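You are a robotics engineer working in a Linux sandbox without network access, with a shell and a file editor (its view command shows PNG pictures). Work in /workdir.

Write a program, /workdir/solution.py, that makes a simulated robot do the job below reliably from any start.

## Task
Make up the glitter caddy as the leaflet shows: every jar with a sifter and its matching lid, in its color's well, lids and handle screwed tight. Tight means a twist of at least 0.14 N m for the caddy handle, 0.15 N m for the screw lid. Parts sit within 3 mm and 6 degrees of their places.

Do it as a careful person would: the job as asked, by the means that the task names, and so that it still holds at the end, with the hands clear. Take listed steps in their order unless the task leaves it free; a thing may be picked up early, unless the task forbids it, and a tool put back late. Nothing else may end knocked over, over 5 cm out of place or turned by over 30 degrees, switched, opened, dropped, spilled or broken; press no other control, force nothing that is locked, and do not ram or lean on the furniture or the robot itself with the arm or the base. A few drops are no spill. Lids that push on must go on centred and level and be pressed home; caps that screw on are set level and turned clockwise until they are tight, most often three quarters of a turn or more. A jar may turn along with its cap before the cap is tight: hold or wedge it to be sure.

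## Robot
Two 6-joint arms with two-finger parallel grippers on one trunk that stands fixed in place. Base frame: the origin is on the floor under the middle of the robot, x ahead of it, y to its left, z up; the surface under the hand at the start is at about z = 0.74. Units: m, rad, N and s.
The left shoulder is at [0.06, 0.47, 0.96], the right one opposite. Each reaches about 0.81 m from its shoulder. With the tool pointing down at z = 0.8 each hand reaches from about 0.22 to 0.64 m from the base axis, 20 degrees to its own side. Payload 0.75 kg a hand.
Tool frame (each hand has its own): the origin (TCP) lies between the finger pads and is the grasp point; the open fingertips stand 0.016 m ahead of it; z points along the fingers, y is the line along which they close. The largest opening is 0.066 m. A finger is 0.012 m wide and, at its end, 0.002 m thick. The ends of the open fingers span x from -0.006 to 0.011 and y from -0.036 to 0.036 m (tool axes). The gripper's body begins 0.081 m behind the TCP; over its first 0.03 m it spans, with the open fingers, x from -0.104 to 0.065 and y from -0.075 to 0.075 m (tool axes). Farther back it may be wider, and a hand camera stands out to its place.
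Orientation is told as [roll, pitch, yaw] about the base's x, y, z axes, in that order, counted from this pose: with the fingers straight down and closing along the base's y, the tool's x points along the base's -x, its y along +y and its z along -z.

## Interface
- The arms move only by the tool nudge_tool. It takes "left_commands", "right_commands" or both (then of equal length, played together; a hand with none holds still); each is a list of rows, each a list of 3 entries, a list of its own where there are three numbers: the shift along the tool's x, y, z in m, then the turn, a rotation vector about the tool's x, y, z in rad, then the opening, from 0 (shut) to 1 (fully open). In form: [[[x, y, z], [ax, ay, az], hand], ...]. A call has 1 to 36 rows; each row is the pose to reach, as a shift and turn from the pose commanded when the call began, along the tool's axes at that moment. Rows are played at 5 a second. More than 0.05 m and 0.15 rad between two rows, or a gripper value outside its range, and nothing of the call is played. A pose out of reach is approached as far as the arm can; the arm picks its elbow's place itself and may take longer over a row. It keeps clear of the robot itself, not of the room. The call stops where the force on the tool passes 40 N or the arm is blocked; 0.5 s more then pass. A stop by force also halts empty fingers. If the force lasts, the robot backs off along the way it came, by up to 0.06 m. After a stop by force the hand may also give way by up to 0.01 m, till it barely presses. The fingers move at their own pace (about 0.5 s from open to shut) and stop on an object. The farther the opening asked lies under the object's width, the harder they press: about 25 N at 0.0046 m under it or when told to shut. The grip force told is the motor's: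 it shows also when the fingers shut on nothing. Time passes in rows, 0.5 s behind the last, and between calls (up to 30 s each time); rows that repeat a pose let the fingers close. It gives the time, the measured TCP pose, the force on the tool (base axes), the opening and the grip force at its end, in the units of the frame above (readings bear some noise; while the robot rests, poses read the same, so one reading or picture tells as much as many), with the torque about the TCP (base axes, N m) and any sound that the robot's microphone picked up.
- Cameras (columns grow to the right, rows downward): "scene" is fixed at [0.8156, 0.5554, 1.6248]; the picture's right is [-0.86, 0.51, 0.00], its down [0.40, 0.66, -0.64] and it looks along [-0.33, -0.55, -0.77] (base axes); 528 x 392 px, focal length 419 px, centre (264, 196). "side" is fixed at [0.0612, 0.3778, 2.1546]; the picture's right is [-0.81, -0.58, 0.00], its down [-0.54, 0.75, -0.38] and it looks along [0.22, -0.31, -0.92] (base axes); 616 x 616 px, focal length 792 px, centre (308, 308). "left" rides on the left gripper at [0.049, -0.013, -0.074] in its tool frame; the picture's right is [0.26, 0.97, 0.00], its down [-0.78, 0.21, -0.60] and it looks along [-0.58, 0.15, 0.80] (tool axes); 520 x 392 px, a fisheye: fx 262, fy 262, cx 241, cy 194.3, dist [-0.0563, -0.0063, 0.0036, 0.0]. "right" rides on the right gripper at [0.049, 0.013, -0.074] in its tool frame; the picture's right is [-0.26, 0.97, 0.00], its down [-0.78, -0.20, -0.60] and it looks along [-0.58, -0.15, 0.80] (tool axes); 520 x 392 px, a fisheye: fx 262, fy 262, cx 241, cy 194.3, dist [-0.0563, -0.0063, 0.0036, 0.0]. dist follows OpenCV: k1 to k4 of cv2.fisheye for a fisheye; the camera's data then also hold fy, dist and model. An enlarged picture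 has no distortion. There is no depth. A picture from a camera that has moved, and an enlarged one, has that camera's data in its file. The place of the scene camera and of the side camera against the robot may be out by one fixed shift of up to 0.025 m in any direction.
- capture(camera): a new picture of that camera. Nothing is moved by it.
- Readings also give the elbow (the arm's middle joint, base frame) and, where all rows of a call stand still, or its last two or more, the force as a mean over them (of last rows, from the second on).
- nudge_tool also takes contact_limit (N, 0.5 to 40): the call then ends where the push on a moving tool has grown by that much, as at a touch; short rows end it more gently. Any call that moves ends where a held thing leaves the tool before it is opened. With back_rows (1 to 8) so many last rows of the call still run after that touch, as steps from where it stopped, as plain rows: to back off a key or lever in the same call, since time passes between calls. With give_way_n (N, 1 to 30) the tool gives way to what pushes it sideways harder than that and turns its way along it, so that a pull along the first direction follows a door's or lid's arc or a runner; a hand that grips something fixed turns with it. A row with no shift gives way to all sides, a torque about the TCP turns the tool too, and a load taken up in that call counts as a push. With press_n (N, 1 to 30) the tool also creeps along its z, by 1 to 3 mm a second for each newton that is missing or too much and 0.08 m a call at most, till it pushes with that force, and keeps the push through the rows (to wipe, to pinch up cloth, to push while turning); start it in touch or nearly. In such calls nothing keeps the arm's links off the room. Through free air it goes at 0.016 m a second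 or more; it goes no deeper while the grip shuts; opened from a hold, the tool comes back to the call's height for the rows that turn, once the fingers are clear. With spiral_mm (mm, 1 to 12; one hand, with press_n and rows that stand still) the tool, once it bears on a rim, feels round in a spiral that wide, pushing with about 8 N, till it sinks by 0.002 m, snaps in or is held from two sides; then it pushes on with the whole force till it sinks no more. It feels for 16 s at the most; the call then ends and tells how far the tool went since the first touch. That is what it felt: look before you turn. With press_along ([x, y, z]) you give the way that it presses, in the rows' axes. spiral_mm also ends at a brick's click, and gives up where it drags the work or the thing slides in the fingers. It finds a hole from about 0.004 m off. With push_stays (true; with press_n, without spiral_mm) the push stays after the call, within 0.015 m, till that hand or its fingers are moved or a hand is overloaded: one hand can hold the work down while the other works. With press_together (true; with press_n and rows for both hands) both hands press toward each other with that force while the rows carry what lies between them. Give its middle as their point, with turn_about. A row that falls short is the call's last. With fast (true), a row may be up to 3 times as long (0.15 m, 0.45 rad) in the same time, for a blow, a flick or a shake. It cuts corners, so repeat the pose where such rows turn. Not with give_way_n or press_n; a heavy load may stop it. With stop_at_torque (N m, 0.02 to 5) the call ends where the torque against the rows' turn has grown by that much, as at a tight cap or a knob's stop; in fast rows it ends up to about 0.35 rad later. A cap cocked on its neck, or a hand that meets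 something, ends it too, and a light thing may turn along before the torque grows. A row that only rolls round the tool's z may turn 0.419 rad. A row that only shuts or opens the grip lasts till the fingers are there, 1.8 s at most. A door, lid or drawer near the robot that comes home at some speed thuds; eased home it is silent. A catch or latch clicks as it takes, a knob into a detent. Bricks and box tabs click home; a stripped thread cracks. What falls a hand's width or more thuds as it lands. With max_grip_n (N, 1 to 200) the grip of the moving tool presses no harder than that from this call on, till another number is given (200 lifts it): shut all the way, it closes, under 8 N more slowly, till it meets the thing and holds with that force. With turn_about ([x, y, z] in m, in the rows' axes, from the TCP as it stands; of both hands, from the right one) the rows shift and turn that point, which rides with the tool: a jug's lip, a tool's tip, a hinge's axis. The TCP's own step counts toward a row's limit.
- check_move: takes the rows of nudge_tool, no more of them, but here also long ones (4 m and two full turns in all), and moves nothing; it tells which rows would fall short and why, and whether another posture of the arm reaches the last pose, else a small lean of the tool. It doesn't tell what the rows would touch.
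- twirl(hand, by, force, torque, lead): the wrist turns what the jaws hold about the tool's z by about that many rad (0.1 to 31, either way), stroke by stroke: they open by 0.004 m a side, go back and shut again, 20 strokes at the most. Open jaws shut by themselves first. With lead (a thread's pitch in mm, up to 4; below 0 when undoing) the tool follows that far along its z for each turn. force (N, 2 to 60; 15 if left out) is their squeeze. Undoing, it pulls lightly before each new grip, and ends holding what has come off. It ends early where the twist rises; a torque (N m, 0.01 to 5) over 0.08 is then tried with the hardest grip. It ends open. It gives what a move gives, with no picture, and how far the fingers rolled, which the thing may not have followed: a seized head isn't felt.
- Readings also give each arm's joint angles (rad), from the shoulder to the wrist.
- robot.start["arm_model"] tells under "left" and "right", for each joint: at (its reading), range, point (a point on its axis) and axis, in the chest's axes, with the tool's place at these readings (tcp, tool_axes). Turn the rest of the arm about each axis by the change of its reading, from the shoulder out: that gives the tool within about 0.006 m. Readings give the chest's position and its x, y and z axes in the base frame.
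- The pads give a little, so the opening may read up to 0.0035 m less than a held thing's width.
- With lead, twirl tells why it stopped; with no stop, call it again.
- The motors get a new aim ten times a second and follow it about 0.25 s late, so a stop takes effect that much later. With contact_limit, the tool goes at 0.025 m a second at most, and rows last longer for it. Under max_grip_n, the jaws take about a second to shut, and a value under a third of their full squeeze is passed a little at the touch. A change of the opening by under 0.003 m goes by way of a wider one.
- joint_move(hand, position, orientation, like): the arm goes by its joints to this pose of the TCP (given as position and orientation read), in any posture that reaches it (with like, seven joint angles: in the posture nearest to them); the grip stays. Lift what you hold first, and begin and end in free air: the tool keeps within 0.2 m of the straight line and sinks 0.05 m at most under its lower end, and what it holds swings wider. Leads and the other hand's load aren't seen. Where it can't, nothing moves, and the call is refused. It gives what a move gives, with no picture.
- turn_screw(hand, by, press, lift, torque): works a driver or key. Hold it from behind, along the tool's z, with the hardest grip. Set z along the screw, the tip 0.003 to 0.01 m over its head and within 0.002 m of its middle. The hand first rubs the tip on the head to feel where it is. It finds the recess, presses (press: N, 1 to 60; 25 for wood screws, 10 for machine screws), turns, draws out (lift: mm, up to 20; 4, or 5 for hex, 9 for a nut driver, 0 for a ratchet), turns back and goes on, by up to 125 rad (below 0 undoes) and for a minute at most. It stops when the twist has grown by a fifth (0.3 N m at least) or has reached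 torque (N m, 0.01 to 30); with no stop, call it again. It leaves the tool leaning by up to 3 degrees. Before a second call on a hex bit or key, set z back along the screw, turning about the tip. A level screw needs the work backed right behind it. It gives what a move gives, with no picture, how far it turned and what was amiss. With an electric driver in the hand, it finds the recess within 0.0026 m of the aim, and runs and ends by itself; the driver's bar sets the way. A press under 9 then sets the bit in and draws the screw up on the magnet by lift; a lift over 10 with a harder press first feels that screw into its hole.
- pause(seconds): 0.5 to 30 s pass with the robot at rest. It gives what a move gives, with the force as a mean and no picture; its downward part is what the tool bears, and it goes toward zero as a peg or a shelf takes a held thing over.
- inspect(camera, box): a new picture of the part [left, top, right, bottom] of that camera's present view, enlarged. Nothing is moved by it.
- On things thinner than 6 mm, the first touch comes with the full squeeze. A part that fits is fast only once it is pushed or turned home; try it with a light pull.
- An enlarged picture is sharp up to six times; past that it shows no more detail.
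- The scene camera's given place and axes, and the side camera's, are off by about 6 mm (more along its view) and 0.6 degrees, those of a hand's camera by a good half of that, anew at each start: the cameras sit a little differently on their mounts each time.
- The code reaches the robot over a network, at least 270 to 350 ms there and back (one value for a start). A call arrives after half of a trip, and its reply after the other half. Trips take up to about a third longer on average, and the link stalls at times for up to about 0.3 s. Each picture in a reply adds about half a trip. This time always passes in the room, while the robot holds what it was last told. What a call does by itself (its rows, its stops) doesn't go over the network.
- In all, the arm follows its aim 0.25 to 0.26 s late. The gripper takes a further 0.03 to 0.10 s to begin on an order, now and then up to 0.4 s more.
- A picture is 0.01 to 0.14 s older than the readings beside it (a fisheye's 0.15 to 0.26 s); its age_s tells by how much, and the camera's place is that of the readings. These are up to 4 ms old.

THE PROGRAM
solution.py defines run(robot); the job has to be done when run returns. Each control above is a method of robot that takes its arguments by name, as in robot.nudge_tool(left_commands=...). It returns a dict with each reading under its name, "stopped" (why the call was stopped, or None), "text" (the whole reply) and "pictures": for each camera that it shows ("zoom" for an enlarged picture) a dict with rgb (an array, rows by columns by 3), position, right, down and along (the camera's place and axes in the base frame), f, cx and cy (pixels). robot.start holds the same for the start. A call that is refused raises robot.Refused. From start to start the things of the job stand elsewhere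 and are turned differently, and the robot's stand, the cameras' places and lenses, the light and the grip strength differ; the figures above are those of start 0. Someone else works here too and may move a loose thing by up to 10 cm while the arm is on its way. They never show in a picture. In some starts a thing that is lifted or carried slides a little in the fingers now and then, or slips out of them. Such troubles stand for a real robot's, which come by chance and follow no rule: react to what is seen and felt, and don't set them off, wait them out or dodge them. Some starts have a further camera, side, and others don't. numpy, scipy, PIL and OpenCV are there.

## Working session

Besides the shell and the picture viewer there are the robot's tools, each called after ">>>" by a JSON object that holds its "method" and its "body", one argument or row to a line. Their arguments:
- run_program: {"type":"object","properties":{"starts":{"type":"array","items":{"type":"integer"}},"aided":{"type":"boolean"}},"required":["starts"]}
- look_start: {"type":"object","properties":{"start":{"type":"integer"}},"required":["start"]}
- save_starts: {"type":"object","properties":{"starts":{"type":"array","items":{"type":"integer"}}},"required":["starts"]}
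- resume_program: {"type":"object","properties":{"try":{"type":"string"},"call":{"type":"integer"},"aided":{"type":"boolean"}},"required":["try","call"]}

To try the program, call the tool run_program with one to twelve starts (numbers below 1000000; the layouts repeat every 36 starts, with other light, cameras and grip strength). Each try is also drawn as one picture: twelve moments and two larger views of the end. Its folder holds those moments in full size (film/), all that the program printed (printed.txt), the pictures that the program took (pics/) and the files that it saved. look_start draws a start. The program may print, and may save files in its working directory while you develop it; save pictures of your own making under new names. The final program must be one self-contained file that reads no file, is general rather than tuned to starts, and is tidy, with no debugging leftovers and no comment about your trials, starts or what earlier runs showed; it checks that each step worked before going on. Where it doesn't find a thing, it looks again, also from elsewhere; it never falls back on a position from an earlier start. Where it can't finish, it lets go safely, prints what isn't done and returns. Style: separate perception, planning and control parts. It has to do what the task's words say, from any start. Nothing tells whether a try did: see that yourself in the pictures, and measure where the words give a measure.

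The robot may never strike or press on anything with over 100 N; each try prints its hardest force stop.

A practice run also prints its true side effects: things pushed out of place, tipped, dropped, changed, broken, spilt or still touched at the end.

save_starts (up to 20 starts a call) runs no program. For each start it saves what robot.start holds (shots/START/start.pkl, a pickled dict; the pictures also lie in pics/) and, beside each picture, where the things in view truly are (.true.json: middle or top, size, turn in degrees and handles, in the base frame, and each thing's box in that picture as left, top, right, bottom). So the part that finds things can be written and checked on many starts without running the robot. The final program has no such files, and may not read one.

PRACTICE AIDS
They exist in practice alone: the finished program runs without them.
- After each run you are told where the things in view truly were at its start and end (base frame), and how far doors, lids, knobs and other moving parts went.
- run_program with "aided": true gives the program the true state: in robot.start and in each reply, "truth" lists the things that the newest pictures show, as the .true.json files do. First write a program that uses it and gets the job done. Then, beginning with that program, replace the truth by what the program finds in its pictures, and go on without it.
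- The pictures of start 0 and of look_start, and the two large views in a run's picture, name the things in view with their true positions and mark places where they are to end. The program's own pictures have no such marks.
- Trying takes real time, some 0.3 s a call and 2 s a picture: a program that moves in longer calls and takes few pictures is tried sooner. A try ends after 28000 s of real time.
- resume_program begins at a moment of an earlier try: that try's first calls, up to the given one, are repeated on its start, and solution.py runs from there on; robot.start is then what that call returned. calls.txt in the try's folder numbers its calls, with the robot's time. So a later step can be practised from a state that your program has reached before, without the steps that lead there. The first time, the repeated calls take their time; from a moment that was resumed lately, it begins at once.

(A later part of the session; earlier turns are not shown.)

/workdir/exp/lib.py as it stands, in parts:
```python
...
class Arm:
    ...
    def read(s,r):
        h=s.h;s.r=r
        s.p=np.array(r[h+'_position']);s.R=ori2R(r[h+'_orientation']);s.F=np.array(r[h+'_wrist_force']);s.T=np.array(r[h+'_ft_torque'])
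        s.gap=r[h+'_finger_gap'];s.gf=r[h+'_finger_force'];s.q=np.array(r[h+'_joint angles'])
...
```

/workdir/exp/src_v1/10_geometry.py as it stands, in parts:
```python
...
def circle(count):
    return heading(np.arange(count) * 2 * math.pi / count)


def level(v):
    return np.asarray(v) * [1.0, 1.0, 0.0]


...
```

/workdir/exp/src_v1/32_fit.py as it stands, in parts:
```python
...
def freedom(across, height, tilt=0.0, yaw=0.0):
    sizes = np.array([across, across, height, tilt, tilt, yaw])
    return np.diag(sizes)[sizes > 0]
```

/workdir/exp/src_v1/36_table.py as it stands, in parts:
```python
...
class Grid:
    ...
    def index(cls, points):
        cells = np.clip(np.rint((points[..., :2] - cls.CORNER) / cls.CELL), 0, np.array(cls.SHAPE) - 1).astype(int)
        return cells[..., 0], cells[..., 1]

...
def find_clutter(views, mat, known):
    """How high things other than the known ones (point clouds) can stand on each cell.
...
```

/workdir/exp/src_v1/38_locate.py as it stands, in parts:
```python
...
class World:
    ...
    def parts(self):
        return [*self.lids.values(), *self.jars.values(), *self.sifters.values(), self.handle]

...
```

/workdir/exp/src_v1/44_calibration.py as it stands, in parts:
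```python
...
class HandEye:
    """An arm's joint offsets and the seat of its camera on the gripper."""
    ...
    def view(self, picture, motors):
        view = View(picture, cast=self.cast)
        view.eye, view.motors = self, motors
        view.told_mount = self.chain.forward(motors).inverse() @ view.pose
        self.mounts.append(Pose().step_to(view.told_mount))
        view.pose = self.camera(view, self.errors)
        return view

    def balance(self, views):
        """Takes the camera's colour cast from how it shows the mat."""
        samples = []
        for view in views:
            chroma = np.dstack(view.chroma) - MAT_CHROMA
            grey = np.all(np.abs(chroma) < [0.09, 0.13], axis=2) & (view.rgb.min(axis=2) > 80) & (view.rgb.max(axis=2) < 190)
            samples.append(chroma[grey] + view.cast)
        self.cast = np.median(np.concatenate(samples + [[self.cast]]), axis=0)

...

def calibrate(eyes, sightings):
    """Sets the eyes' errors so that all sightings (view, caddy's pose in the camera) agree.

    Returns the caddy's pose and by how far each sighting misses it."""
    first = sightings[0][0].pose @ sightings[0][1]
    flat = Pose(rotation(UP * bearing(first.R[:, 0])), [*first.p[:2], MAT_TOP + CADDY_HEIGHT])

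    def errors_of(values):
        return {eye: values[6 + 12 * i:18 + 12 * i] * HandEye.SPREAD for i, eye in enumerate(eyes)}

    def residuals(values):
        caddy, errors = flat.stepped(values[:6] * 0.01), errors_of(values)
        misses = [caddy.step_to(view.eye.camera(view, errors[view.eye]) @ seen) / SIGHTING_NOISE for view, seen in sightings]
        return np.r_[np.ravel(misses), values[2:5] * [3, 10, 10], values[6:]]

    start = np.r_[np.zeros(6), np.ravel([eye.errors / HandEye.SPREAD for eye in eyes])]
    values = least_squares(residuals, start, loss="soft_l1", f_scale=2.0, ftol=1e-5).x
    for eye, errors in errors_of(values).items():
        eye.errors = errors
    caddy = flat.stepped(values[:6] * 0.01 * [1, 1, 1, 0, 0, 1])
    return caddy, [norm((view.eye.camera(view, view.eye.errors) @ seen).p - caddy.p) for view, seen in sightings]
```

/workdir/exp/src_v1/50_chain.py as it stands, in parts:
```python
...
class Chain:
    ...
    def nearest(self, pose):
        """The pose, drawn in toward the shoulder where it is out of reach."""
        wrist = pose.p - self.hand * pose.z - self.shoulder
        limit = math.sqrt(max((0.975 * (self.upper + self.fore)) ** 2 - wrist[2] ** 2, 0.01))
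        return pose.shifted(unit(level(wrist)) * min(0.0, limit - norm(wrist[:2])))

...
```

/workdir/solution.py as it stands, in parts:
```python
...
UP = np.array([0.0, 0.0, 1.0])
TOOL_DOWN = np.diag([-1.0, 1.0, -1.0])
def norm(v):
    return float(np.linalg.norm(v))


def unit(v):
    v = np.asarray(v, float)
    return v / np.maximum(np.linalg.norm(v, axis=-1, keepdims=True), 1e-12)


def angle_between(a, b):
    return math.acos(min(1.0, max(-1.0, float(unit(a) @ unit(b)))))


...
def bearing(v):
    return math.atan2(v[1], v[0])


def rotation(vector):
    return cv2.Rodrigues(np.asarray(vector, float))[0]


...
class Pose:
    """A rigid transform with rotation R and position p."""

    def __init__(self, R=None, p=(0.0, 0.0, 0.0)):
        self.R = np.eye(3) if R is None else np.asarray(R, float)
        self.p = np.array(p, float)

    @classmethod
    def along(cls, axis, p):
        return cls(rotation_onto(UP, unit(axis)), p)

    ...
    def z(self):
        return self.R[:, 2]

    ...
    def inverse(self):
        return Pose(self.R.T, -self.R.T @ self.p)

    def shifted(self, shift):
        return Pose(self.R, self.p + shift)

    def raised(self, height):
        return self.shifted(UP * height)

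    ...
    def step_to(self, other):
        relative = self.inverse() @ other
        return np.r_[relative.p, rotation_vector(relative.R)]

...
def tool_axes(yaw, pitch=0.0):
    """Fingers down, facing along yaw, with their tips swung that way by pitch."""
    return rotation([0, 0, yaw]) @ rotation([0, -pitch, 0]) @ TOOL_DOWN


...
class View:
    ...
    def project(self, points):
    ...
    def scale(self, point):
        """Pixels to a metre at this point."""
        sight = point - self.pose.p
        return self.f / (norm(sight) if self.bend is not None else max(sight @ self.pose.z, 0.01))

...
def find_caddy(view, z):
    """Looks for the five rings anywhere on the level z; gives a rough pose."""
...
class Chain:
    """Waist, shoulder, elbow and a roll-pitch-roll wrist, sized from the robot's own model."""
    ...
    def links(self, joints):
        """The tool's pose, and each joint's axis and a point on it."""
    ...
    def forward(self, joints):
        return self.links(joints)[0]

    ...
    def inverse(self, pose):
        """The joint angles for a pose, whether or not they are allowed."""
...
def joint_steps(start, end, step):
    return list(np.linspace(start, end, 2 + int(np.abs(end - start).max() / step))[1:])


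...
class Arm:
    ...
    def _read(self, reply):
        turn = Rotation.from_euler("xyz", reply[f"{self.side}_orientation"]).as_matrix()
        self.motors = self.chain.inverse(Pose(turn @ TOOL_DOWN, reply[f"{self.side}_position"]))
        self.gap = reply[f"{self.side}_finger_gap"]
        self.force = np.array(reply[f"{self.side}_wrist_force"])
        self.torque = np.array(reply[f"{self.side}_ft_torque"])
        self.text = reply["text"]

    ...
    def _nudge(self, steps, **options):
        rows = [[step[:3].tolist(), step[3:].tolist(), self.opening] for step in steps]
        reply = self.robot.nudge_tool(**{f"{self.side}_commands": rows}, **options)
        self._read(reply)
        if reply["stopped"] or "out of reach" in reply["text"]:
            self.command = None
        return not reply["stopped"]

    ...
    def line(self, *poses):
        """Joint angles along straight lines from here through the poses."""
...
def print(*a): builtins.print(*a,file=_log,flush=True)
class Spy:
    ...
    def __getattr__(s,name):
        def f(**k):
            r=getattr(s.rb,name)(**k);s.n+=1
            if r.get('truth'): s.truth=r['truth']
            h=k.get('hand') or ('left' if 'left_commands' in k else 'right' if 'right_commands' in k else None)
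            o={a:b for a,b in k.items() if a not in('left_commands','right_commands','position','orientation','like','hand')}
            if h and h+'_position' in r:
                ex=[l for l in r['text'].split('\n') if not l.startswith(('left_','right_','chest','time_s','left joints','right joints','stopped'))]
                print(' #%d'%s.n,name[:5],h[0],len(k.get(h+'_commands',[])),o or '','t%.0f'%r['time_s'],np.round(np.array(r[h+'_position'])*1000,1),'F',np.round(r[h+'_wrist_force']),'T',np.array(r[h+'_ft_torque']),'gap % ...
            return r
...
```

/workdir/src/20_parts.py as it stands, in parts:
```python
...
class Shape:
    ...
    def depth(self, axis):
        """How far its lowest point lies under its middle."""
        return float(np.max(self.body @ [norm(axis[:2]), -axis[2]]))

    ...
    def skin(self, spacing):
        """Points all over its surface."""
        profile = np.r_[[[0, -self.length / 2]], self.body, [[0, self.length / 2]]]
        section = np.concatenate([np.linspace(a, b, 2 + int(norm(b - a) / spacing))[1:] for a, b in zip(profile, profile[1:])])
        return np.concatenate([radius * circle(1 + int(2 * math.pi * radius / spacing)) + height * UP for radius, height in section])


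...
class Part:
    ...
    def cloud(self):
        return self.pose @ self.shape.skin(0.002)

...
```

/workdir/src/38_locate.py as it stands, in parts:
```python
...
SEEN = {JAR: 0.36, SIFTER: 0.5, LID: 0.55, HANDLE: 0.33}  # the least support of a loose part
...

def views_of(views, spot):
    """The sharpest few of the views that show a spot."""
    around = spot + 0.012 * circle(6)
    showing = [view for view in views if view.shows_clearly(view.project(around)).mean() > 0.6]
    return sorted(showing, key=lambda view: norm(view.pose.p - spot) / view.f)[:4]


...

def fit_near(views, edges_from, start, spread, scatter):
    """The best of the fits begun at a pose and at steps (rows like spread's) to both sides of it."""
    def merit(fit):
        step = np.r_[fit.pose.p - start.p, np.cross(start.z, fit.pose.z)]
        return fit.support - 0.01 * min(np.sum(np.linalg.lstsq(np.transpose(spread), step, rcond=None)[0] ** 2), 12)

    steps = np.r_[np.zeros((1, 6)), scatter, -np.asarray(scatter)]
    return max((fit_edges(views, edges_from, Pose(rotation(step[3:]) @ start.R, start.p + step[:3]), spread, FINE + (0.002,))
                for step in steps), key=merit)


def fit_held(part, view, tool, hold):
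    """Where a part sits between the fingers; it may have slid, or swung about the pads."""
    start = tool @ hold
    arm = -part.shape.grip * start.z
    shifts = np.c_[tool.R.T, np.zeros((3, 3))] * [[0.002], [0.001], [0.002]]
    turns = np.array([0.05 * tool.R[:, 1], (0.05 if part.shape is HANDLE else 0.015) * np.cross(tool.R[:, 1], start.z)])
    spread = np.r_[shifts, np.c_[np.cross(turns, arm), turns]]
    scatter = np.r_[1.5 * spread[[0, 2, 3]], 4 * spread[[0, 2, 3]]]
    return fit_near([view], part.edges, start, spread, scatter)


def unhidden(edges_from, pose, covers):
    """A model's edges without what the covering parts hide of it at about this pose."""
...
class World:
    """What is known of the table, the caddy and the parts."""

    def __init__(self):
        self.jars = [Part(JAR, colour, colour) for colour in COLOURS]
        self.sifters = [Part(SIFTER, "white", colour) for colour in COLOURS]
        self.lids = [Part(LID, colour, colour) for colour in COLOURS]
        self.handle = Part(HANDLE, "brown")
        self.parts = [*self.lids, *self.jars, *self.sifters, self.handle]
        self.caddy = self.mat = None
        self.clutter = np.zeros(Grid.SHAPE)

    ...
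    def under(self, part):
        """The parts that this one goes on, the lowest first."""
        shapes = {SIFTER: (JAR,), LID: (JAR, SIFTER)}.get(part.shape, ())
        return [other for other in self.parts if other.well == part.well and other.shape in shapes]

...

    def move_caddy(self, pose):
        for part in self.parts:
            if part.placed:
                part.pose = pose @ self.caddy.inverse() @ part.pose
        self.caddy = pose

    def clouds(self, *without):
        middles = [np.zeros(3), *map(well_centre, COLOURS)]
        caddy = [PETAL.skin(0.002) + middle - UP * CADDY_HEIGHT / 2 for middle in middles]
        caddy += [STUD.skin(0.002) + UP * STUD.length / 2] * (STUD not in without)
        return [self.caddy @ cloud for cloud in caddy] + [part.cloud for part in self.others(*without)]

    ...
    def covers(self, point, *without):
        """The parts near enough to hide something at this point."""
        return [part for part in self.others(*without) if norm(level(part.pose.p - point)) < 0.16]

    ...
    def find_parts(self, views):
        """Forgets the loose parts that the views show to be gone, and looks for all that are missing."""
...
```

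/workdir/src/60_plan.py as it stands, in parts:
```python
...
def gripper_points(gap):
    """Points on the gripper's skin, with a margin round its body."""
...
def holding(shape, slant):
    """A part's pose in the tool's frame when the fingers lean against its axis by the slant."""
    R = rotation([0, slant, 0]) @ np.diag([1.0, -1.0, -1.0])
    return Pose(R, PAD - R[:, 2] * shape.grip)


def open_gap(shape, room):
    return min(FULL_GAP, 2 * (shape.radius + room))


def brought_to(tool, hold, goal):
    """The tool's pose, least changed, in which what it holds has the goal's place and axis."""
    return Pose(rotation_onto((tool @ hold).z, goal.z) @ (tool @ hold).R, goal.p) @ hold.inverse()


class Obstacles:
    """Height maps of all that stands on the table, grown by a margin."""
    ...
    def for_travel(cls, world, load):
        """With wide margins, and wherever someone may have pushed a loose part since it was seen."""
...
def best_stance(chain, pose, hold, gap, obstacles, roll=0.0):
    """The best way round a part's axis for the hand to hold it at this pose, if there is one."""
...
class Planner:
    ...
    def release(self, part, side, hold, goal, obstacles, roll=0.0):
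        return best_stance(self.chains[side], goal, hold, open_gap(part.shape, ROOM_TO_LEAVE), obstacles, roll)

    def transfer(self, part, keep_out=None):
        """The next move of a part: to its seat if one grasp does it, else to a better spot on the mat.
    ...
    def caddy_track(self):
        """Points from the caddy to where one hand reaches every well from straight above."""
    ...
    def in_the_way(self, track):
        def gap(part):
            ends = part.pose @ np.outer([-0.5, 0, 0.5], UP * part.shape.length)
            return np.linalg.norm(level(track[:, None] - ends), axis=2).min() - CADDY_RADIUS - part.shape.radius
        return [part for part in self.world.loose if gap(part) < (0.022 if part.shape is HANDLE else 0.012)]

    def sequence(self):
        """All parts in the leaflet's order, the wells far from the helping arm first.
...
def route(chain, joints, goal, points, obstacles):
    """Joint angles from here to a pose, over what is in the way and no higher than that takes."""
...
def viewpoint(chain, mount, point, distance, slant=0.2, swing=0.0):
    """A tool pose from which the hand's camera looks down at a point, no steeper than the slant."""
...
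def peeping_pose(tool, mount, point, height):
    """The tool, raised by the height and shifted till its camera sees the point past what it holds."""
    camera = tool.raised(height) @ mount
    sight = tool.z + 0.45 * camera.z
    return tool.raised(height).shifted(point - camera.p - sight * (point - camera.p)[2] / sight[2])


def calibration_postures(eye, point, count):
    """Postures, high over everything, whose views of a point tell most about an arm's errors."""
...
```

```bash
cd /workdir && cat > src/70_arm.py <<'EOF'
# ======================================================================
# Control: the arms
# ======================================================================

class Setback(Exception):
    """A step didn't work out; it can be tried again after a new look."""


class Arm:
    """Moves one hand through true poses, allowing for its joints' offsets, sag and friction."""

    ROWS_PER_CALL = 36

    def __init__(self, robot, side):
        self.robot, self.side = robot, side
        self.chain = Chain(robot.start["arm_model"][side], np.round(robot.start["chest position"], 3))
        self.eye = HandEye(self.chain)
        self.opening = 1.0
        self.command = None  # the motors' aim, unknown after a stop or a move by feel
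        self.load = self.hold = None  # the part in the hand and its pose in the tool's frame
        self._read(robot.start)
        self.lens = self.eye.view(robot.start["pictures"][side], self.motors)

    @property
    def joints(self):
        return self.motors + self.eye.offsets

    @property
    def pose(self):
        return self.chain.forward(self.joints)

    def _read(self, reply):
        turn = Rotation.from_euler("xyz", reply[f"{self.side}_orientation"]).as_matrix()
        self.motors = self.chain.inverse(Pose(turn @ TOOL_DOWN, reply[f"{self.side}_position"]))
        self.gap = reply[f"{self.side}_finger_gap"]
        self.squeeze = reply[f"{self.side}_finger_force"]
        if self.load:
            self.load.pose = self.pose @ self.hold

    def _call(self, name, **arguments):
        try:
            return getattr(self.robot, name)(**arguments)
        except self.robot.Refused as reason:
            self.command = None
            raise Setback(f"the robot refused a call: {reason}") from reason

    def _nudge(self, steps, **feel):
        """Plays rows of six numbers and returns why they were stopped, if they were."""
        rows = [[step[:3].tolist(), step[3:].tolist(), self.opening] for step in steps]
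        reply = self._call("nudge_tool", **{f"{self.side}_commands": rows}, **feel)
        self._read(reply)
        if feel or reply["stopped"] or "out of reach" in reply["text"]:
            self.command = None
        return reply["stopped"]

    def _lag_limits(self, motors):
        """How far each joint trails its command while its angle rises, and while it falls."""
        load = norm((self.chain.links(motors)[2][3] - self.chain.shoulder)[:2]) / 0.52
        return (np.radians([-0.1, 1.3 * load - 0.85, 0.0, -0.12, -0.15, -0.15]),
                np.radians([0.1, 1.9 * load**2, 0.4, 0.12, 0.25, 0.1]))

    def _commands(self, path):
        """Motor commands that take up each joint's slack along a path of true joint angles."""
        motors, lag = self.motors, self.motors - self.command
        for joints in path:
            change = joints - self.eye.offsets - motors
            motors = motors + change
            slack = np.where(change > 0, *self._lag_limits(motors)) - lag
            rate = np.where(slack * change < 0, 5.0, 0.1) * np.abs(change)
            lag = lag + np.clip(slack, -rate, rate)
            yield motors - lag

    def relax(self):
        """Aims the motors so that the hand stays where it is without pushing."""
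        command = self.motors - np.mean(self._lag_limits(self.motors), axis=0)
        aim, sign = self.chain.forward(command), self.chain.handedness
        reply = self._call("joint_move", hand=self.side, position=aim.p.tolist(),
                           orientation=Rotation.from_matrix(aim.R @ TOOL_DOWN).as_euler("xyz").tolist(),
                           like=np.insert(command * [sign, 1, 1, sign, 1, sign], 2, 0.0).tolist())
        self._read(reply)
        self.command = self.motors if reply["stopped"] else command

    def follow(self, path, stride=0.04):
        """Goes through true joint angles and eases into the last."""
        if self.command is None:
            self.relax()
        stops = [self.command]
        for command in self._commands(path):
            stops += joint_steps(stops[-1], command, 0.04)
        poses = [self.chain.forward(stop) for stop in stops]
        steps = np.array([a.step_to(b) for a, b in zip(poses, poses[1:])])
        lengths = np.maximum(np.linalg.norm(steps[:, :3], axis=1) / stride, np.linalg.norm(steps[:, 3:], axis=1) / 0.135)
        marks = np.r_[0, np.cumsum(lengths + 1e-6)]
        to_go = np.r_[np.arange(0.9, marks[-1], 1.0)[::-1], [d for d in (0.35, 0.1) if d < marks[-1]], 0]
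        rows = list(np.column_stack([np.interp(marks[-1] - to_go, marks, joint) for joint in np.transpose(stops)]))
        while rows:
            aim = self.chain.forward(self.command)
            steps = [aim.step_to(self.chain.forward(row)) for row in rows[:self.ROWS_PER_CALL]]
            steps = list(itertools.takewhile(lambda step: norm(step[3:]) < 2.0, steps))
            self.command, rows = rows[len(steps) - 1], rows[len(steps):]
            stopped = self._nudge(steps)
            if self.command is None:
                raise Setback(stopped or f"a pose was out of the {self.side} arm's reach")

    def move(self, pose, stride=0.02):
        self.follow(self.chain.line(self.pose, self.chain.nearest(pose)), stride)

    def swing(self, joints):
        self.follow(joint_steps(self.joints, joints, 0.1))

    def line_up(self, pose, way, tolerance, point=PAD):
        """Creeps along a way up to a pose, till a point of the tool is on that line."""
        self.move(pose.shifted(-0.008 * way))
        for distance in (0.006, 0.004, 0.003, 0.002, 0.001, 0.0):
            if norm(np.cross(self.pose @ point - pose @ point, way)) < tolerance:
                return
            self.move(pose.shifted(-distance * way), 0.01)

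    def grip(self, gap):
        self.opening = min(1.0, gap / FULL_GAP)
        self._nudge([np.zeros(6)] * 2)

    def holds(self, shape):
        return 1.3 * shape.radius < self.gap < 2 * shape.radius + 0.002

    def let_go(self):
        part, self.load = self.load, None
        self.grip(open_gap(part.shape, ROOM_TO_LEAVE))

    def roll_to(self, roll):
        """Rolls the open hand on the spot."""
        if self.command is None:
            self.relax()
        angles = joint_steps(0.0, roll - self.joints[5], 0.4)
        self.command = self.command + np.eye(6)[5] * angles[-1]
        self._nudge([np.eye(6)[5] * angle for angle in angles])

    def twist(self, step, press, torque):
        """Presses on the load and turns it clockwise as far as one call goes; True if the torque was met."""
        angles = np.r_[np.zeros(4), np.arange(step, self.chain.limits[5, 1] - 0.1 - self.motors[5], step)]
        turns = [-self.hold.z * angle for angle in angles[:self.ROWS_PER_CALL]]
        stopped = self._nudge([np.r_[self.hold.p - rotation(turn) @ self.hold.p, turn] for turn in turns],
                              press_n=press, stop_at_torque=torque)
        self.relax()
        return "torque" in (stopped or "")

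    def zoom(self, points, radius):
        """An enlarged picture of what lies within the radius of some points."""
        lens, points = self.lens, np.atleast_2d(points)
        lens.pose = self.pose @ self.eye.mount
        pixels, radii = lens.project(points), np.array([[radius * lens.scale(point)] for point in points])
        low, high = np.min(pixels - radii, axis=0), np.max(pixels + radii, axis=0)
        half = min(np.max(high - low), lens.height) / 2
        middle = np.clip((low + high) / 2, half, np.array([lens.width, lens.height]) - half)
        reply = self._call("inspect", camera=self.side, box=[int(v) for v in np.r_[middle - half, middle + half]])
        return self.eye.view(reply["pictures"]["zoom"], self.motors)


class Hands:
    """Both arms; only one at a time works over the table."""

    def __init__(self, robot, world):
        self.world = world
        self.arms = {side: Arm(robot, side) for side in SIDES}
        self.working = self.arms[SCREWING_SIDE]

    def take(self, side):
        for arm in self.arms.values():
            if arm.side != side:
                self.park(arm)
        self.working = self.arms[side]
        return self.working

    def park(self, arm):
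        rest = Pose(tool_axes(0.0), arm.chain.shoulder + [0.3, 0.0, 0.06])
        if norm(arm.pose.p - rest.p) > 0.03:
            self.travel(arm, rest)

    def travel(self, arm, goal):
        goal = arm.chain.nearest(goal)
        if self.world.mat is None:
            arm.swing(arm.chain.inverse(goal))
            return
        points = np.r_[gripper_points(FULL_GAP), arm.hold @ arm.load.shape.skin(0.012) if arm.load else [PAD]]
        arm.follow(route(arm.chain, arm.joints, goal, points, Obstacles.for_travel(self.world, arm.load)))


EOF
cat > src/75_scout.py <<'EOF'
# ======================================================================
# Control: looking
# ======================================================================

class Scout:
    """Takes the hands' cameras where they are needed and keeps the world up to date."""

    SWEEPS = {"right": [(0.36, -0.1), (0.36, -0.32), (0.36, -0.54), (0.63, -0.54), (0.63, -0.32), (0.63, -0.1)],
              "left": [(0.36, 0.38), (0.63, 0.38), (0.63, 0.12), (0.36, 0.12)]}

    def __init__(self, hands, world):
        self.hands, self.world = hands, world

    def look(self, arm, point, distance, radius, slant=0.2, swing=0.0):
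        arm.opening = 1.0
        self.hands.travel(arm, viewpoint(arm.chain, arm.eye.mount, point, distance, slant, swing))
        return arm.zoom(point, radius)

    def sweep(self, side, swing=0.0):
        """Pictures of all of the table on one side."""
        arm = self.hands.take(side)
        return [self.look(arm, np.array([x, y + 0.1 * swing, MAT_TOP]), 0.42, 0.23, swing=swing) for x, y in self.SWEEPS[side]]

    def get_bearings(self):
        """Finds out where the hands and their cameras truly are, and what lies where."""
        for swing in (0.0, 0.5, -0.5):
            views, sightings = [], []
            for side in SIDES:
                swept = self.sweep(side, swing)
                self.hands.working.eye.balance(swept)
                views += swept
                sightings += self._tour(self.hands.working, [view for view, _ in sightings[-1:]] or swept)
            if len(sightings) >= 10:
                self.world.caddy, misses = calibrate([arm.eye for arm in self.hands.arms.values()], sightings)
                if max(misses) < 0.002:
                    break
        if self.world.caddy is None:
            raise Setback("the caddy wasn't found")
        views = [view.eye.corrected(view) for view in views]
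        self.world.mat = Mat(views)
        self._take_stock(views)

    def _tour(self, arm, views):
        """Sightings of the caddy, which is somewhere in the views, from telling postures."""
        caddy = max(map(find_caddy, views), key=lambda fit: fit.support * fit.visible)
        sightings = []
        for joints in calibration_postures(arm.eye, caddy.pose.p, 6) if caddy.support > 0.4 else ():
            arm.swing(joints)
            for radius in (0.135, 0.3):
                view = arm.zoom(caddy.pose.p, radius)
                fit = find_caddy(view)
                if fit.support > 0.55 and fit.visible > 0.7:
                    sightings.append((view, view.pose.inverse() @ fit.pose))
                    break
        return sightings

    def _take_stock(self, views):
        self.world.find_parts(views)
        self.world.clutter = find_clutter(views, self.world.mat, self.world.clouds())

    def find(self, parts):
        """Looks all over the table, from new angles each time, till these parts are found."""
        for swing in (0.6, -0.6, 0.0):
            if all(part.pose for part in parts):
                return
            first = self.hands.working.side
            self._take_stock([view for side in sorted(SIDES, key=lambda side: side != first) for view in self.sweep(side, swing)])

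    def look_round(self, arm, point):
        """Two wider looks at the surroundings of a point."""
        self.world.find_parts([self.look(arm, point, 0.3, 0.17, slant, swing) for slant, swing in ((0.1, 0.0), (0.55, 0.5))])

    def spot(self, arm, part):
        """Whether a part on the table is about where it was thought to be, seen from here."""
        fit = fit_near([arm.zoom(part.pose.p, part.shape.length / 2 + 0.035)], part.edges, part.pose,
                       freedom(0.003, 0.001, 0.02, 0.02), freedom(0.005, 0))
        if fit.support > SEEN[part.shape]:
            part.pose = fit.pose
        return fit.support > SEEN[part.shape]

    def check_hold(self, arm, view=None):
        """Updates where the load sits between the fingers."""
        part = arm.load
        fit = fit_held(part, view or arm.zoom(part.pose @ np.outer([-0.5, 0.5], UP * part.shape.length), 0.036), arm.pose, arm.hold)
        if fit.support > HELD:
            part.pose, arm.hold = fit.pose, arm.pose.inverse() @ fit.pose

    def check_caddy(self, view):
        """Follows small shifts of the caddy."""
        world = self.world
        fit = fit_near([view], unhidden(ring_edges, world.caddy, world.covers(world.caddy.p)), world.caddy,
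                       freedom(0.003, 0.0003, yaw=0.04), freedom(0.005, 0, yaw=0.08))
        if fit.support < 0.4:
            raise Setback("the caddy isn't where it was")
        world.move_caddy(fit.pose)

    def find_caddy_again(self, arm):
        world = self.world
        for distance, swing in ((0.28, 0.0), (0.42, 0.6), (0.42, -0.6)):
            view = self.look(arm, world.caddy.p, distance, 0.6 * distance, swing=swing)
            rough = find_caddy(view).pose
            starts = world.caddy, Pose(rotation(UP * bearing(rough.R[:, 0])), [*rough.p[:2], world.caddy.p[2]])
            edges = unhidden(ring_edges, world.caddy, [part for part in world.parts if part.placed])
            fit = max((fit_near([view], edges, start, freedom(0.008, 0.0003, yaw=0.1), freedom(0.008, 0, yaw=0.12))
                       for start in starts), key=lambda fit: fit.support)
            if fit.support > 0.5:
                world.move_caddy(fit.pose)
                return view
        raise Setback("the caddy wasn't found")

    def centre(self, view, part, *without):
        """Updates where a part stands within the play of its seat."""
        edges = unhidden(part.edges, part.pose, self.world.covers(part.pose.p, part, *self.world.under(part), *without))
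        fit = fit_near([view], edges, part.pose, freedom(0.0015, 0.0003), freedom(0.002, 0))
        if fit.support > HELD:
            part.pose = fit.pose

    def measure(self, view, part):
        """Fits a part that has been let go over its seat; it may stand high or askew."""
        edges = unhidden(part.edges, part.pose, self.world.covers(part.pose.p, part, *self.world.under(part)))
        fit = fit_near([view], edges, part.pose, freedom(0.002, 0.003, 0.04), freedom(0.003, 0.005, 0.12))
        if fit.support < HELD:
            raise Setback(f"the {part} isn't where it was put")
        part.pose = fit.pose
        return self.world.seat(part).inverse() @ fit.pose


EOF
cat > src/80_work.py <<'EOF'
# ======================================================================
# Control: handling the parts
# ======================================================================

@dataclass(frozen=True)
class Fitting:
    """Heights over a part's seat: where it first can touch, and where it comes to rest by itself."""
    entry: float
    rest: float = 0.0
    turns: float = 0.0  # from there till its thread is home
    torque: float = 0.0


FITTINGS = {JAR: Fitting(0.017), SIFTER: Fitting(0.006),
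            LID: Fitting(0.021, 0.005, 1.25, 0.15), HANDLE: Fitting(0.012, 0.004, 3.2, 0.14)}


class Handler:
    """Picks parts up, sets them down or in, and screws them tight."""

    START_ROLL = -2.6

    def __init__(self, hands, world, planner, scout):
        self.hands, self.world, self.planner, self.scout = hands, world, planner, scout

    def pick(self, part, plan):
        """Looks at a part from close by, grasps it and lifts it."""
        arm, hold = self.hands.take(plan.side), holding(part.shape, plan.slant)
        arm.opening = 1.0
        self.hands.travel(arm, plan.grasp @ Pose(p=[0.02 * (plan.grasp.z[2] < -0.95), 0, -0.065]))
        if not self.scout.spot(arm, part):
            last, part.pose = part.spot, None
            self.scout.look_round(arm, last)
            return None
        self._close_on(arm, part.shape, brought_to(plan.grasp, hold, part.pose), 0.012)
        arm.load, arm.hold = part, centred(arm.pose.inverse() @ part.pose, part.shape)
        arm.move(arm.pose.raised(LIFT))
        self.scout.check_hold(arm)
        return arm

    def _close_on(self, arm, shape, grasp, clearance):
        arm.opening = open_gap(shape, ROOM_TO_GRASP) / FULL_GAP
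        arm.move(grasp.shifted(-(0.025 + clearance) * grasp.z))
        arm.line_up(grasp.shifted(-0.002 * grasp.z), grasp.z, 0.0012)
        arm.move(grasp, 0.01)
        arm.grip(0.0)
        if not arm.holds(shape):
            raise Setback(f"the fingers missed the {shape.name}")

    def _bring_over(self, arm, goal, height):
        """Carries the load to the goal's side and takes a picture of both. Returns it and the tool's pose at the goal."""
        part = arm.load
        roll = self.START_ROLL if FITTINGS[part.shape].turns else arm.joints[5]
        stance = self.planner.release(part, arm.side, arm.hold, goal, Obstacles(self.world, part, *self.world.under(part)), roll)
        if stance is None or stance.cost > 2 * Planner.TOLERABLE:
            raise Setback(f"the {part} can't be set down as it is held")
        foot = goal.p - UP * part.shape.depth(goal.z)
        self.hands.travel(arm, peeping_pose(stance.tool, arm.eye.mount, foot, height))
        view = arm.zoom([foot, part.spot], 0.04)
        self.scout.check_hold(arm, view)
        return view, stance.tool

    def put_down(self, arm, goal):
        """Sets the load on the mat."""
        part = arm.load
        _, tool = self._bring_over(arm, goal, 0.04)
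        tool = brought_to(tool, arm.hold, goal)
        arm.move(tool.raised(0.01))
        arm.move(tool.raised(-0.001), 0.006)
        self._leave(arm)
        if not self.scout.spot(arm, part):
            part.pose = None
            self.scout.look_round(arm, goal.p)

    def _leave(self, arm):
        if arm.load:
            arm.let_go()
        arm.move(arm.pose.raised(LIFT))

    def insert(self, arm):
        """Lowers the load into or onto its seat, with a new look each time that it lands on a rim."""
        world, part = self.world, arm.load
        fitting, foot = FITTINGS[part.shape], -UP * part.shape.length / 2
        for shift in (np.zeros(3), np.zeros(3), *0.001 * circle(3)):
            tops = [other.cloud[:, 2].max() for other in world.parts if other.placed] + [world.caddy.p[2] + STUD.length]
            view, tool = self._bring_over(arm, world.seat(part), max(tops) + 0.014 - (world.seat(part) @ foot)[2])
            self.scout.check_caddy(view)
            for carrier in world.under(part):
                self.scout.centre(view, carrier)
            seat = world.seat(part)
            if part.shape is LID:
                shift = shift + 0.5 * level(world.under(part)[1].pose.p - seat.p)
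            tool = brought_to(tool, arm.hold, seat.shifted(shift))
            arm.line_up(tool.raised(fitting.entry + 0.002), -UP, 0.0006, arm.hold @ foot)
            arm.move(tool.raised(fitting.rest - 0.001), 0.005)
            if part.pose.p[2] - seat.p[2] < fitting.rest + 0.0025:
                return
            arm.move(tool.raised(fitting.entry + 0.01))
        raise Setback(f"the {part} didn't go in")

    def set_in(self, arm):
        """Puts a jar or a sifter in its place."""
        part = arm.load
        self.insert(arm)
        self._leave(arm)
        self._accept(part, self.scout.measure(arm.zoom(part.pose.p, 0.045), part))

    def _accept(self, part, miss):
        if norm(miss.p[:2]) > 0.004 or abs(miss.p[2]) > 0.0028 or angle_between(miss.z, UP) > math.radians(6):
            raise Setback(f"the {part} doesn't sit in its place")
        part.pose = Pose(p=[*part.pose.p[:2], self.world.seat(part).p[2]])
        part.placed = part.done = True

    def screw_on(self, arm):
        """Starts a lid or the handle on its thread, runs it home and tightens it."""
        part = arm.load
        fitting = FITTINGS[part.shape]
        self.insert(arm)
        turned, snug, tight = 0.0, False, False
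        for _ in range(int(2 * fitting.turns) + 5):
            start = arm.joints[5]
            if snug:
                press = min(16.0, 0.55 * arm.squeeze) if part.shape is LID else 4.0
                tight = arm.twist(0.05, press, fitting.torque + 0.04)
            else:
                snug = arm.twist(0.145, 4.0, 0.12)
            turned += (arm.joints[5] - start) / (2 * math.pi)
            arm.let_go()
            part.placed = True
            if tight:
                break
            arm.roll_to(self.START_ROLL)
            miss = self.scout.measure(arm.zoom(part.pose @ np.outer([-0.5, 0.5], UP * part.shape.length), 0.036), part)
            snug = (snug and miss.p[2] < 0.002) or turned > fitting.turns + 0.1
            hold = holding(part.shape, 0.0)
            grasp = brought_to(arm.pose, hold, Pose(p=part.pose.p))
            arm.line_up(grasp.raised(0.001), -UP, 0.001)
            arm.move(grasp, 0.01)
            arm.grip(0.0)
            if not arm.holds(part.shape):
                raise Setback(f"the fingers missed the {part}")
            arm.load, arm.hold = part, hold
        self._leave(arm)
        view = arm.zoom(part.pose.p, 0.08)
        self.scout.check_caddy(view)
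        miss = self.scout.measure(view, part)
        if not tight:
            raise Setback(f"the {part} didn't get tight")
        self._accept(part, miss)

    def drag_caddy(self, station):
        """Slides the empty caddy over the mat by its stud."""
        world, arm = self.world, self.hands.take(SCREWING_SIDE)
        self.scout.find_caddy_again(arm)
        stud, obstacles = Pose(p=world.caddy.p + UP * STUD.length / 2), Obstacles(world, STUD, above=0.0)
        stances = [best_stance(arm.chain, stud, holding(STUD, slant), open_gap(STUD, ROOM_TO_GRASP), obstacles) for slant in SLANTS]
        grasp = min(filter(None, stances), key=lambda stance: stance.cost).tool
        self.hands.travel(arm, grasp.shifted(-0.08 * grasp.z))
        self.scout.check_caddy(arm.zoom(world.caddy.p, 0.1))
        grasp = grasp.shifted(level(world.caddy.p - stud.p))
        self._close_on(arm, STUD, grasp, 0.0)
        shift = level(station - world.caddy.p)
        arm.move(grasp.shifted(shift), 0.012)
        world.move_caddy(world.caddy.shifted(shift))
        arm.grip(open_gap(STUD, ROOM_TO_GRASP))
        arm.move(arm.pose.raised(LIFT))
        self.scout.find_caddy_again(arm)


EOF
cat > src/90_job.py <<'EOF'
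# ======================================================================
# Control: the job
# ======================================================================

class Job:
    TRIES = 8

    def __init__(self, robot):
        self.world = World()
        self.hands = Hands(robot, self.world)
        self.planner = Planner(self.world, {side: arm.chain for side, arm in self.hands.arms.items()})
        self.scout = Scout(self.hands, self.world)
        self.handler = Handler(self.hands, self.world, self.planner, self.scout)

    def assemble(self):
        self.scout.get_bearings()
        self.scout.find(self.world.parts)
        self._persist(self.planner.caddy_in_reach, self._fetch_caddy)
        for part in self.planner.sequence():
            self._persist(lambda: part.done, self._move, part)

    def _persist(self, finished, step, *arguments):
        for _ in range(self.TRIES):
            if finished():
                return
            try:
                step(*arguments)
            except Setback as setback:
                self._recover(setback)
        if not finished():
            raise Setback("too many tries")

    def _fetch_caddy(self):
        track = self.planner.caddy_track()
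        for part in self.planner.in_the_way(track):
            self._move(part, track)
        if not self.planner.in_the_way(track):
            self.handler.drag_caddy(track[-1])

    def _move(self, part, keep_out=None):
        self.scout.find([part])
        if not part.pose:
            raise Setback(f"the {part} wasn't found")
        plan = self.planner.transfer(part, keep_out)
        if plan is None:
            raise Setback(f"the {part} is out of reach")
        arm = self.handler.pick(part, plan)
        if arm is None:
            return
        if not plan.seats:
            self.handler.put_down(arm, plan.goal)
        elif FITTINGS[part.shape].turns:
            self.handler.screw_on(arm)
        else:
            self.handler.set_in(arm)

    def _recover(self, setback):
        raise setback


def run(robot):
    job = Job(robot)
    try:
        job.assemble()
    except Setback as setback:
        print(f"Stopped: {setback}.")
    for arm in job.hands.arms.values():
        job.hands.park(arm)
EOF
python - <<'EOF'
def sub(f,a,b):
    s=open(f).read(); assert a in s,(f,a); open(f,'w').write(s.replace(a,b,1))
sub('/workdir/src/38_locate.py','''

def views_of(''','''HELD = 0.2  # the least support of a part in the fingers' shade or in its seat


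def views_of(''')
sub('/workdir/src/38_locate.py','''def fit_held(''','''def centred(hold, shape):
    """A part's pose in the tool's frame once the closing fingers have squared it up."""
    axis = unit(hold.z * [1, 0, 1])
    return Pose.along(axis, hold @ (UP * shape.grip) * [1, 0, 1] - shape.grip * axis)


def fit_held(''')
sub('/workdir/src/44_calibration.py','''        view.eye, view.motors = self, motors
''','''        view.eye, view.picture, view.motors = self, picture, motors
''')
sub('/workdir/src/44_calibration.py','''    def balance(self''','''    def corrected(self, view):
        """An earlier view with what is known of the errors now."""
        return self.view(view.picture, view.motors)

    def balance(self''')
EOF
cat > tools/spy.py <<'EOF'


# ---------------- development wrapper (not part of the solution) ----------------
import builtins, pickle, time, traceback
np.set_printoptions(precision=1, suppress=True, linewidth=200)
_log = open('log.txt', 'w'); _events = []
def log(*a): builtins.print(*a, file=_log, flush=True)
def _ps(P): return 'None' if P is None else '%s ax%s' % (np.round(P.p * 1000, 1), np.round(np.degrees(np.arcsin(np.clip(P.z[:2], -1, 1))), 1) if abs(P.z[2]) > .8 else np.round(P.z * 10, 1))
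class Spy:
    def __init__(s, robot): s.rb = robot; s.start = robot.start; s.Refused = robot.Refused; s.truth = robot.start.get('truth'); s.n = 0; s.t = 0
    def __getattr__(s, name):
        def f(**k):
            s.n += 1
            try: r = getattr(s.rb, name)(**k)
            except s.Refused as e: log(' #%d REFUSED' % s.n, name, e); raise
            if r.get('truth'): s.truth = r['truth']
            h = k.get('hand') or ('left' if 'left_commands' in k else 'right' if 'right_commands' in k else None)
            o = {a[:5]: round(b, 2) for a, b in k.items() if a not in ('left_commands', 'right_commands', 'position', 'orientation', 'like', 'hand', 'camera', 'box')}
            if h and h + '_position' in r:
                s.t = r['time_s']
                ex = [l[:150] for l in r['text'].split('\n') if not l.startswith(('left_', 'right_', 'chest', 'time_s', 'left joints', 'right joints', 'stopped'))]
                a = _job.hands.arms[h]; m = a.chain.inverse(Pose(Rotation.from_euler('xyz', r[h + '_orientation']).as_matrix() @ TOOL_DOWN, r[h + '_position']))
                log('  #%d' % s.n, name[:5], h[0], len(k.get(h + '_commands', [])), o or '', 't%.0f' % r['time_s'], np.round(a.chain.forward(m + a.eye.offsets).p * 1000, 1), 'q6 %.2f' % m[5], 'F', np.round(r[h + '_wrist_force']).astype(int), 'Tz %.2f' % r[h + '_ft_torque'][2], 'gap %.1f/%.0f' % (r[h + '_finger_gap'] * 1000, r[h + '_finger_force']), (r['stopped'] or '')[:130], ex or '')
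            return r
        return f
def _true(shape, p):
    if not _spy.truth or p is None: return ''
    c = [t for t in _spy.truth if shape in t['name']]
    if not c: return ''
    t = min(c, key=lambda t: norm(_G[0] @ np.array(t['centre']) - p))
    return 'TRUE d%s tilt %s yaw %s' % (np.round((_G[0] @ np.array(t['centre']) - p) * 1000, 1), t['tilt'], t['yaw'])
def _true_caddy():
    b = [t for t in _spy.truth if 'base' in t['name']][0]; R0 = rotation([0, 0, np.radians(b['yaw'] + 90)]); return Pose(R0, np.array(b['centre']) + [0, 0, .005] - .0059 * R0[:, 0])
_G = [Pose()]
def _wrap(owner, name, before=None, after=None):
    f = owner[name] if isinstance(owner, dict) else getattr(owner, name)
    def g(*a, **k):
        if before: before(*a, **k)
        r = f(*a, **k)
        if after: after(r, *a, **k)
        return r
    if isinstance(owner, dict): owner[name] = g
    else: setattr(owner, name, g)
def _raw(P): return None if P is None else (P.R, P.p)
def _zoomed(v, arm, *a):
    W = _job.world
    _events.append(dict(n=_spy.n, who=[f.name for f in traceback.extract_stack() if f.name not in ('g', '_zoomed')][-3:], cam=_raw(v.pose), cast=v.cast, tool=_raw(arm.pose), side=arm.side, motors=v.motors, load=W.parts.index(arm.load) if arm.load else None, hold=_raw(arm.hold), caddy=_raw(W.caddy), parts=[(_raw(p.pose), p.placed, p.well) for p in W.parts], truth=_spy.truth, G=_raw(_G[0]), gap=arm.gap))
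    log('  #%d zoom' % _spy.n, _events[-1]['who'][-2:])
def _calibrated(r, eyes, S):
    log('CAL', _ps(r[0]), 'misses', np.array(r[1]) * 1000, *[e.errors * np.r_[[57.3] * 6, [1000] * 3, [57.3] * 3] for e in eyes])
def _stock(r, s, views):
    W = _job.world
    if _spy.truth:
        A, B = [], []
        for p in W.loose:
            c = [np.array(t['centre']) for t in _spy.truth if p.shape.name in t['name'] and norm(t['centre'] - p.pose.p) < .02]
            if c and p.shape is not HANDLE: A.append(c[0]); B.append(p.pose.p)
        if len(A) > 5:
            A, B = np.array(A), np.array(B); a, b = A - A.mean(0), B - B.mean(0)
            R = rotation(UP * math.atan2(np.sum(np.cross(a, b)[:, 2]), np.sum(a[:, :2] * b[:, :2]))); _G[0] = Pose(R, level(B.mean(0) - R @ A.mean(0)))
    for p in W.parts:
        if not p.placed: log('STOCK', p.paint, p.shape.name, _ps(p.pose), _true(p.shape.name, p.pose and p.pose.p))
    pickle.dump(dict(clutter=np.float16(W.clutter), margin=np.float16(W.mat.margin)), open('map%d.pkl' % _spy.n, 'wb'))
_last = [None]
def _near(r, *a): _last[0] = r
def _sup(): return 'sup %.2f vis %.2f' % (_last[0].support, _last[0].visible)
_wrap(Arm, 'zoom', after=_zoomed)
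_wrap(globals(), 'calibrate', after=_calibrated)
_wrap(globals(), 'fit_near', after=_near)
_wrap(Scout, '_take_stock', after=_stock)
_wrap(Scout, 'look_round', after=lambda r, s, a, p: [log('ROUND', q.paint, q.shape.name, _ps(q.pose), _true(q.shape.name, q.pose and q.pose.p)) for q in s.world.parts if not q.placed and (not q.pose or norm(q.pose.p - p) < .15)])
_wrap(Scout, 'spot', after=lambda r, s, a, p: log(' spot', r, _sup(), _ps(p.pose), _true(p.shape.name, p.pose.p)))
_wrap(Scout, 'check_hold', after=lambda r, s, a, *v: log(' hold', _sup(), 'grip pt', np.round(a.hold @ (UP * a.load.shape.grip) * 1000, 1), 'ax', np.degrees([math.atan2(-a.hold.z[0], -a.hold.z[2]), a.hold.z[1]]), _ps(a.load.pose), _true(a.load.shape.name, a.load.pose.p)))
_wrap(World, 'move_caddy', before=lambda w, P: log(' caddy', _sup() if _last[0] else '', 'step', w.caddy.step_to(P)[[0, 1, 2, 5]] * [1e3, 1e3, 1e3, 57.3], 'TRUE d%s' % (P.step_to(_G[0] @ _true_caddy())[[0, 1, 2, 5]] * [1e3, 1e3, 1e3, 57.3]) if _spy.truth else ''))
_wrap(Scout, 'centre', after=lambda r, s, v, p, *w: log(' centre', p.shape.name, _sup(), 'off seat', (p.pose.p - s.world.seat(p).p) * 1000, _true(p.shape.name, p.pose.p)))
_wrap(Scout, 'measure', after=lambda r, s, v, p: log(' measure', p.shape.name, _sup(), _ps(r), _true(p.shape.name, p.pose.p)))
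_wrap(Arm, 'line_up', after=lambda r, a, P, way, tol, point=PAD: log(' lined', (a.pose @ point - P @ point) * 1000))
_wrap(Handler, 'pick', before=lambda h, p, T: log('PICK t%.0f' % _spy.t, p.paint, p, _ps(p.pose), T.side, 'cost %.1f slant %.0f' % (T.cost, np.degrees(T.slant)), 'seat' if T.seats else _ps(T.goal)))
_wrap(Handler, 'insert', after=lambda r, h, a: log(' inserted', (a.load.pose.p - h.world.seat(a.load).p) * 1000, _true(a.load.shape.name, a.load.pose.p)))
_wrap(Handler, 'drag_caddy', before=lambda h, s: log('DRAG', s * 1000))
_wrap(Job, '_recover', before=lambda j, *s: log('SETBACK', *s, _sup() if _last[0] else ''))
def _made(r, j, robot):
    global _job; _job = j
_wrap(Job, '__init__', after=_made)
_run = run
def run(robot):
    global _spy; _spy = Spy(robot); t = time.process_time()
    try: _run(_spy)
    except Exception: log(traceback.format_exc()); builtins.print(traceback.format_exc()[-500:])
    pickle.dump(_events, open('events.pkl', 'wb'))
    builtins.print('done %d/16, calls %d, pictures %d, cpu %.0f s' % (sum(p.done for p in _job.world.parts), _spy.n, len(_events), time.process_time() - t))
EOF
cat > build.sh <<'EOF'
#!/bin/sh
cd /workdir; cat src/*.py > solution.py; [ "$1" = final ] || cat tools/spy.py >> solution.py; python -m py_compile solution.py
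EOF
chmod +x build.sh; ./build.sh; python -m pyflakes solution.py 2>&1 | head
```

```text
python3.13: No module named pyflakes
```

>>> {"method": "run_program", "body": {
  "starts": [18,7],
  "aided": true
}}

```text
start 18: the program ran to its end; ended at 711 s after 384 calls; force stops 1, the hardest at 40 N; side effects: none; picture: runs/022_start18/film.png
truly, at the start (base frame, m): caddy base middle [0.506, -0.061, 0.765], turned -87.0 degrees; sifter middle [0.324, 0.15, 0.756], turned 66.0 degrees; sealed glitter jar middle [0.306, 0.316, 0.776], turned -90.0 degrees; sifter middle [0.396, 0.096, 0.756], turned 106.0 degrees; sealed glitter jar middle [0.559, 0.259, 0.776], turned 92.0 degrees; sifter middle [0.32, -0.231, 0.756], turned -1.0 degrees; sealed glitter jar middle [0.448, 0.378, 0.776], turned -116.0 degrees; sifter middle [0.297, -0.177, 0.756], turned 19.0 degrees; sealed glitter jar middle [0.401, 0.286, 0.776], turned -164.0 degrees; sifter middle [0.548, -0.463, 0.756], turned -97.0 degrees; sealed glitter jar middle [0.303, -0.054, 0.776], turned -5.0 degrees; caddy handle middle [0.601, -0.38, 0.804], turned -26.0 degrees; screw lid middle [0.451, -0.387, 0.759], turned -96.0 degrees; screw lid middle [0.723, -0.308, 0.751], turned 67.0 degrees; screw lid middle [0.352, -0.437, 0.759], turned -16.0 degrees; screw lid middle [0.583, -0.219, 0.759], turned -42.0 degrees
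truly, at the end (base frame, m): caddy base middle [0.396, -0.075, 0.765], turned -89.0 degrees; sifter middle [0.339, -0.04, 0.812], turned 52.0 degrees; sealed glitter jar middle [0.443, -0.074, 0.786], turned 91.0 degrees; sifter middle [0.407, -0.014, 0.812], turned 90.0 degrees; sealed glitter jar middle [0.407, -0.015, 0.782], turned 62.0 degrees; sifter middle [0.416, -0.075, 0.799], turned -50.0 degrees; sealed glitter jar middle [0.34, -0.039, 0.782], turned -161.0 degrees; sifter middle [0.34, -0.113, 0.812], turned 18.0 degrees; sealed glitter jar middle [0.34, -0.113, 0.782], turned 151.0 degrees; sifter middle [0.411, -0.133, 0.812], turned -107.0 degrees; sealed glitter jar middle [0.411, -0.132, 0.782], turned -52.0 degrees; caddy handle middle [0.601, -0.38, 0.804], turned -26.0 degrees; screw lid middle [0.415, -0.076, 0.8], turned -64.0 degrees; screw lid middle [0.723, -0.308, 0.751], turned 67.0 degrees; screw lid middle [0.352, -0.437, 0.759], turned -16.0 degrees; screw lid middle [0.583, -0.219, 0.759], turned -42.0 degrees
Stopped: the lid for the pink well isn't where it was put.
done 11/16, calls 384, pictures 92, cpu 46 s

start 7: the program ran to its end; ended at 508 s after 261 calls; force stops 0; side effects: caddy jar green is still touched; picture: runs/022_start7/film.png
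truly, at the start (base frame, m): caddy base middle [0.536, -0.05, 0.765], turned -90.0 degrees; sifter middle [0.56, 0.242, 0.756], turned -94.0 degrees; sealed glitter jar middle [0.486, 0.138, 0.776], turned 165.0 degrees; sifter middle [0.325, 0.12, 0.752], turned 102.0 degrees; sealed glitter jar middle [0.528, 0.443, 0.768], turned -165.0 degrees; sifter middle [0.626, 0.097, 0.756], turned 51.0 degrees; sealed glitter jar middle [0.341, 0.374, 0.776], turned 128.0 degrees; sifter middle [0.466, -0.405, 0.756], turned 54.0 degrees; sealed glitter jar middle [0.63, 0.227, 0.776], turned 164.0 degrees; sifter middle [0.681, -0.353, 0.749], turned 3.0 degrees; sealed glitter jar middle [0.35, 0.297, 0.776], turned 76.0 degrees; caddy handle middle [0.303, -0.276, 0.796], turned -117.0 degrees; screw lid middle [0.386, -0.321, 0.759], turned 159.0 degrees; screw lid middle [0.422, -0.221, 0.759], turned 71.0 degrees; screw lid middle [0.339, -0.416, 0.759], turned 34.0 degrees; screw lid middle [0.535, -0.489, 0.757], turned 72.0 degrees
truly, at the end (base frame, m): caddy base middle [0.428, -0.124, 0.765], turned -90.0 degrees; sifter middle [0.56, 0.242, 0.756], turned -94.0 degrees; sealed glitter jar middle [0.485, -0.123, 0.782], turned 135.0 degrees; sifter middle [0.325, 0.12, 0.752], turned 102.0 degrees; sealed glitter jar middle [0.44, -0.065, 0.782], turned 135.0 degrees; sifter middle [0.626, 0.097, 0.756], turned 51.0 degrees; sealed glitter jar middle [0.347, 0.467, 0.975], turned -77.0 degrees; sifter middle [0.466, -0.405, 0.756], turned 54.0 degrees; sealed glitter jar middle [0.372, -0.161, 0.782], turned 134.0 degrees; sifter middle [0.681, -0.353, 0.749], turned 3.0 degrees; sealed glitter jar middle [0.442, -0.181, 0.782], turned 33.0 degrees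; caddy handle middle [0.303, -0.276, 0.796], turned -117.0 degrees; screw lid middle [0.386, -0.321, 0.759], turned 159.0 degrees; screw lid middle [0.539, -0.366, 0.759], turned -154.0 degrees; screw lid middle [0.339, -0.416, 0.759], turned 34.0 degrees; screw lid middle [0.535, -0.489, 0.757], turned 72.0 degrees
Stopped: the jar for the green well can't be set down as it is held.
done 4/16, calls 261, pictures 85, cpu 53 s
```

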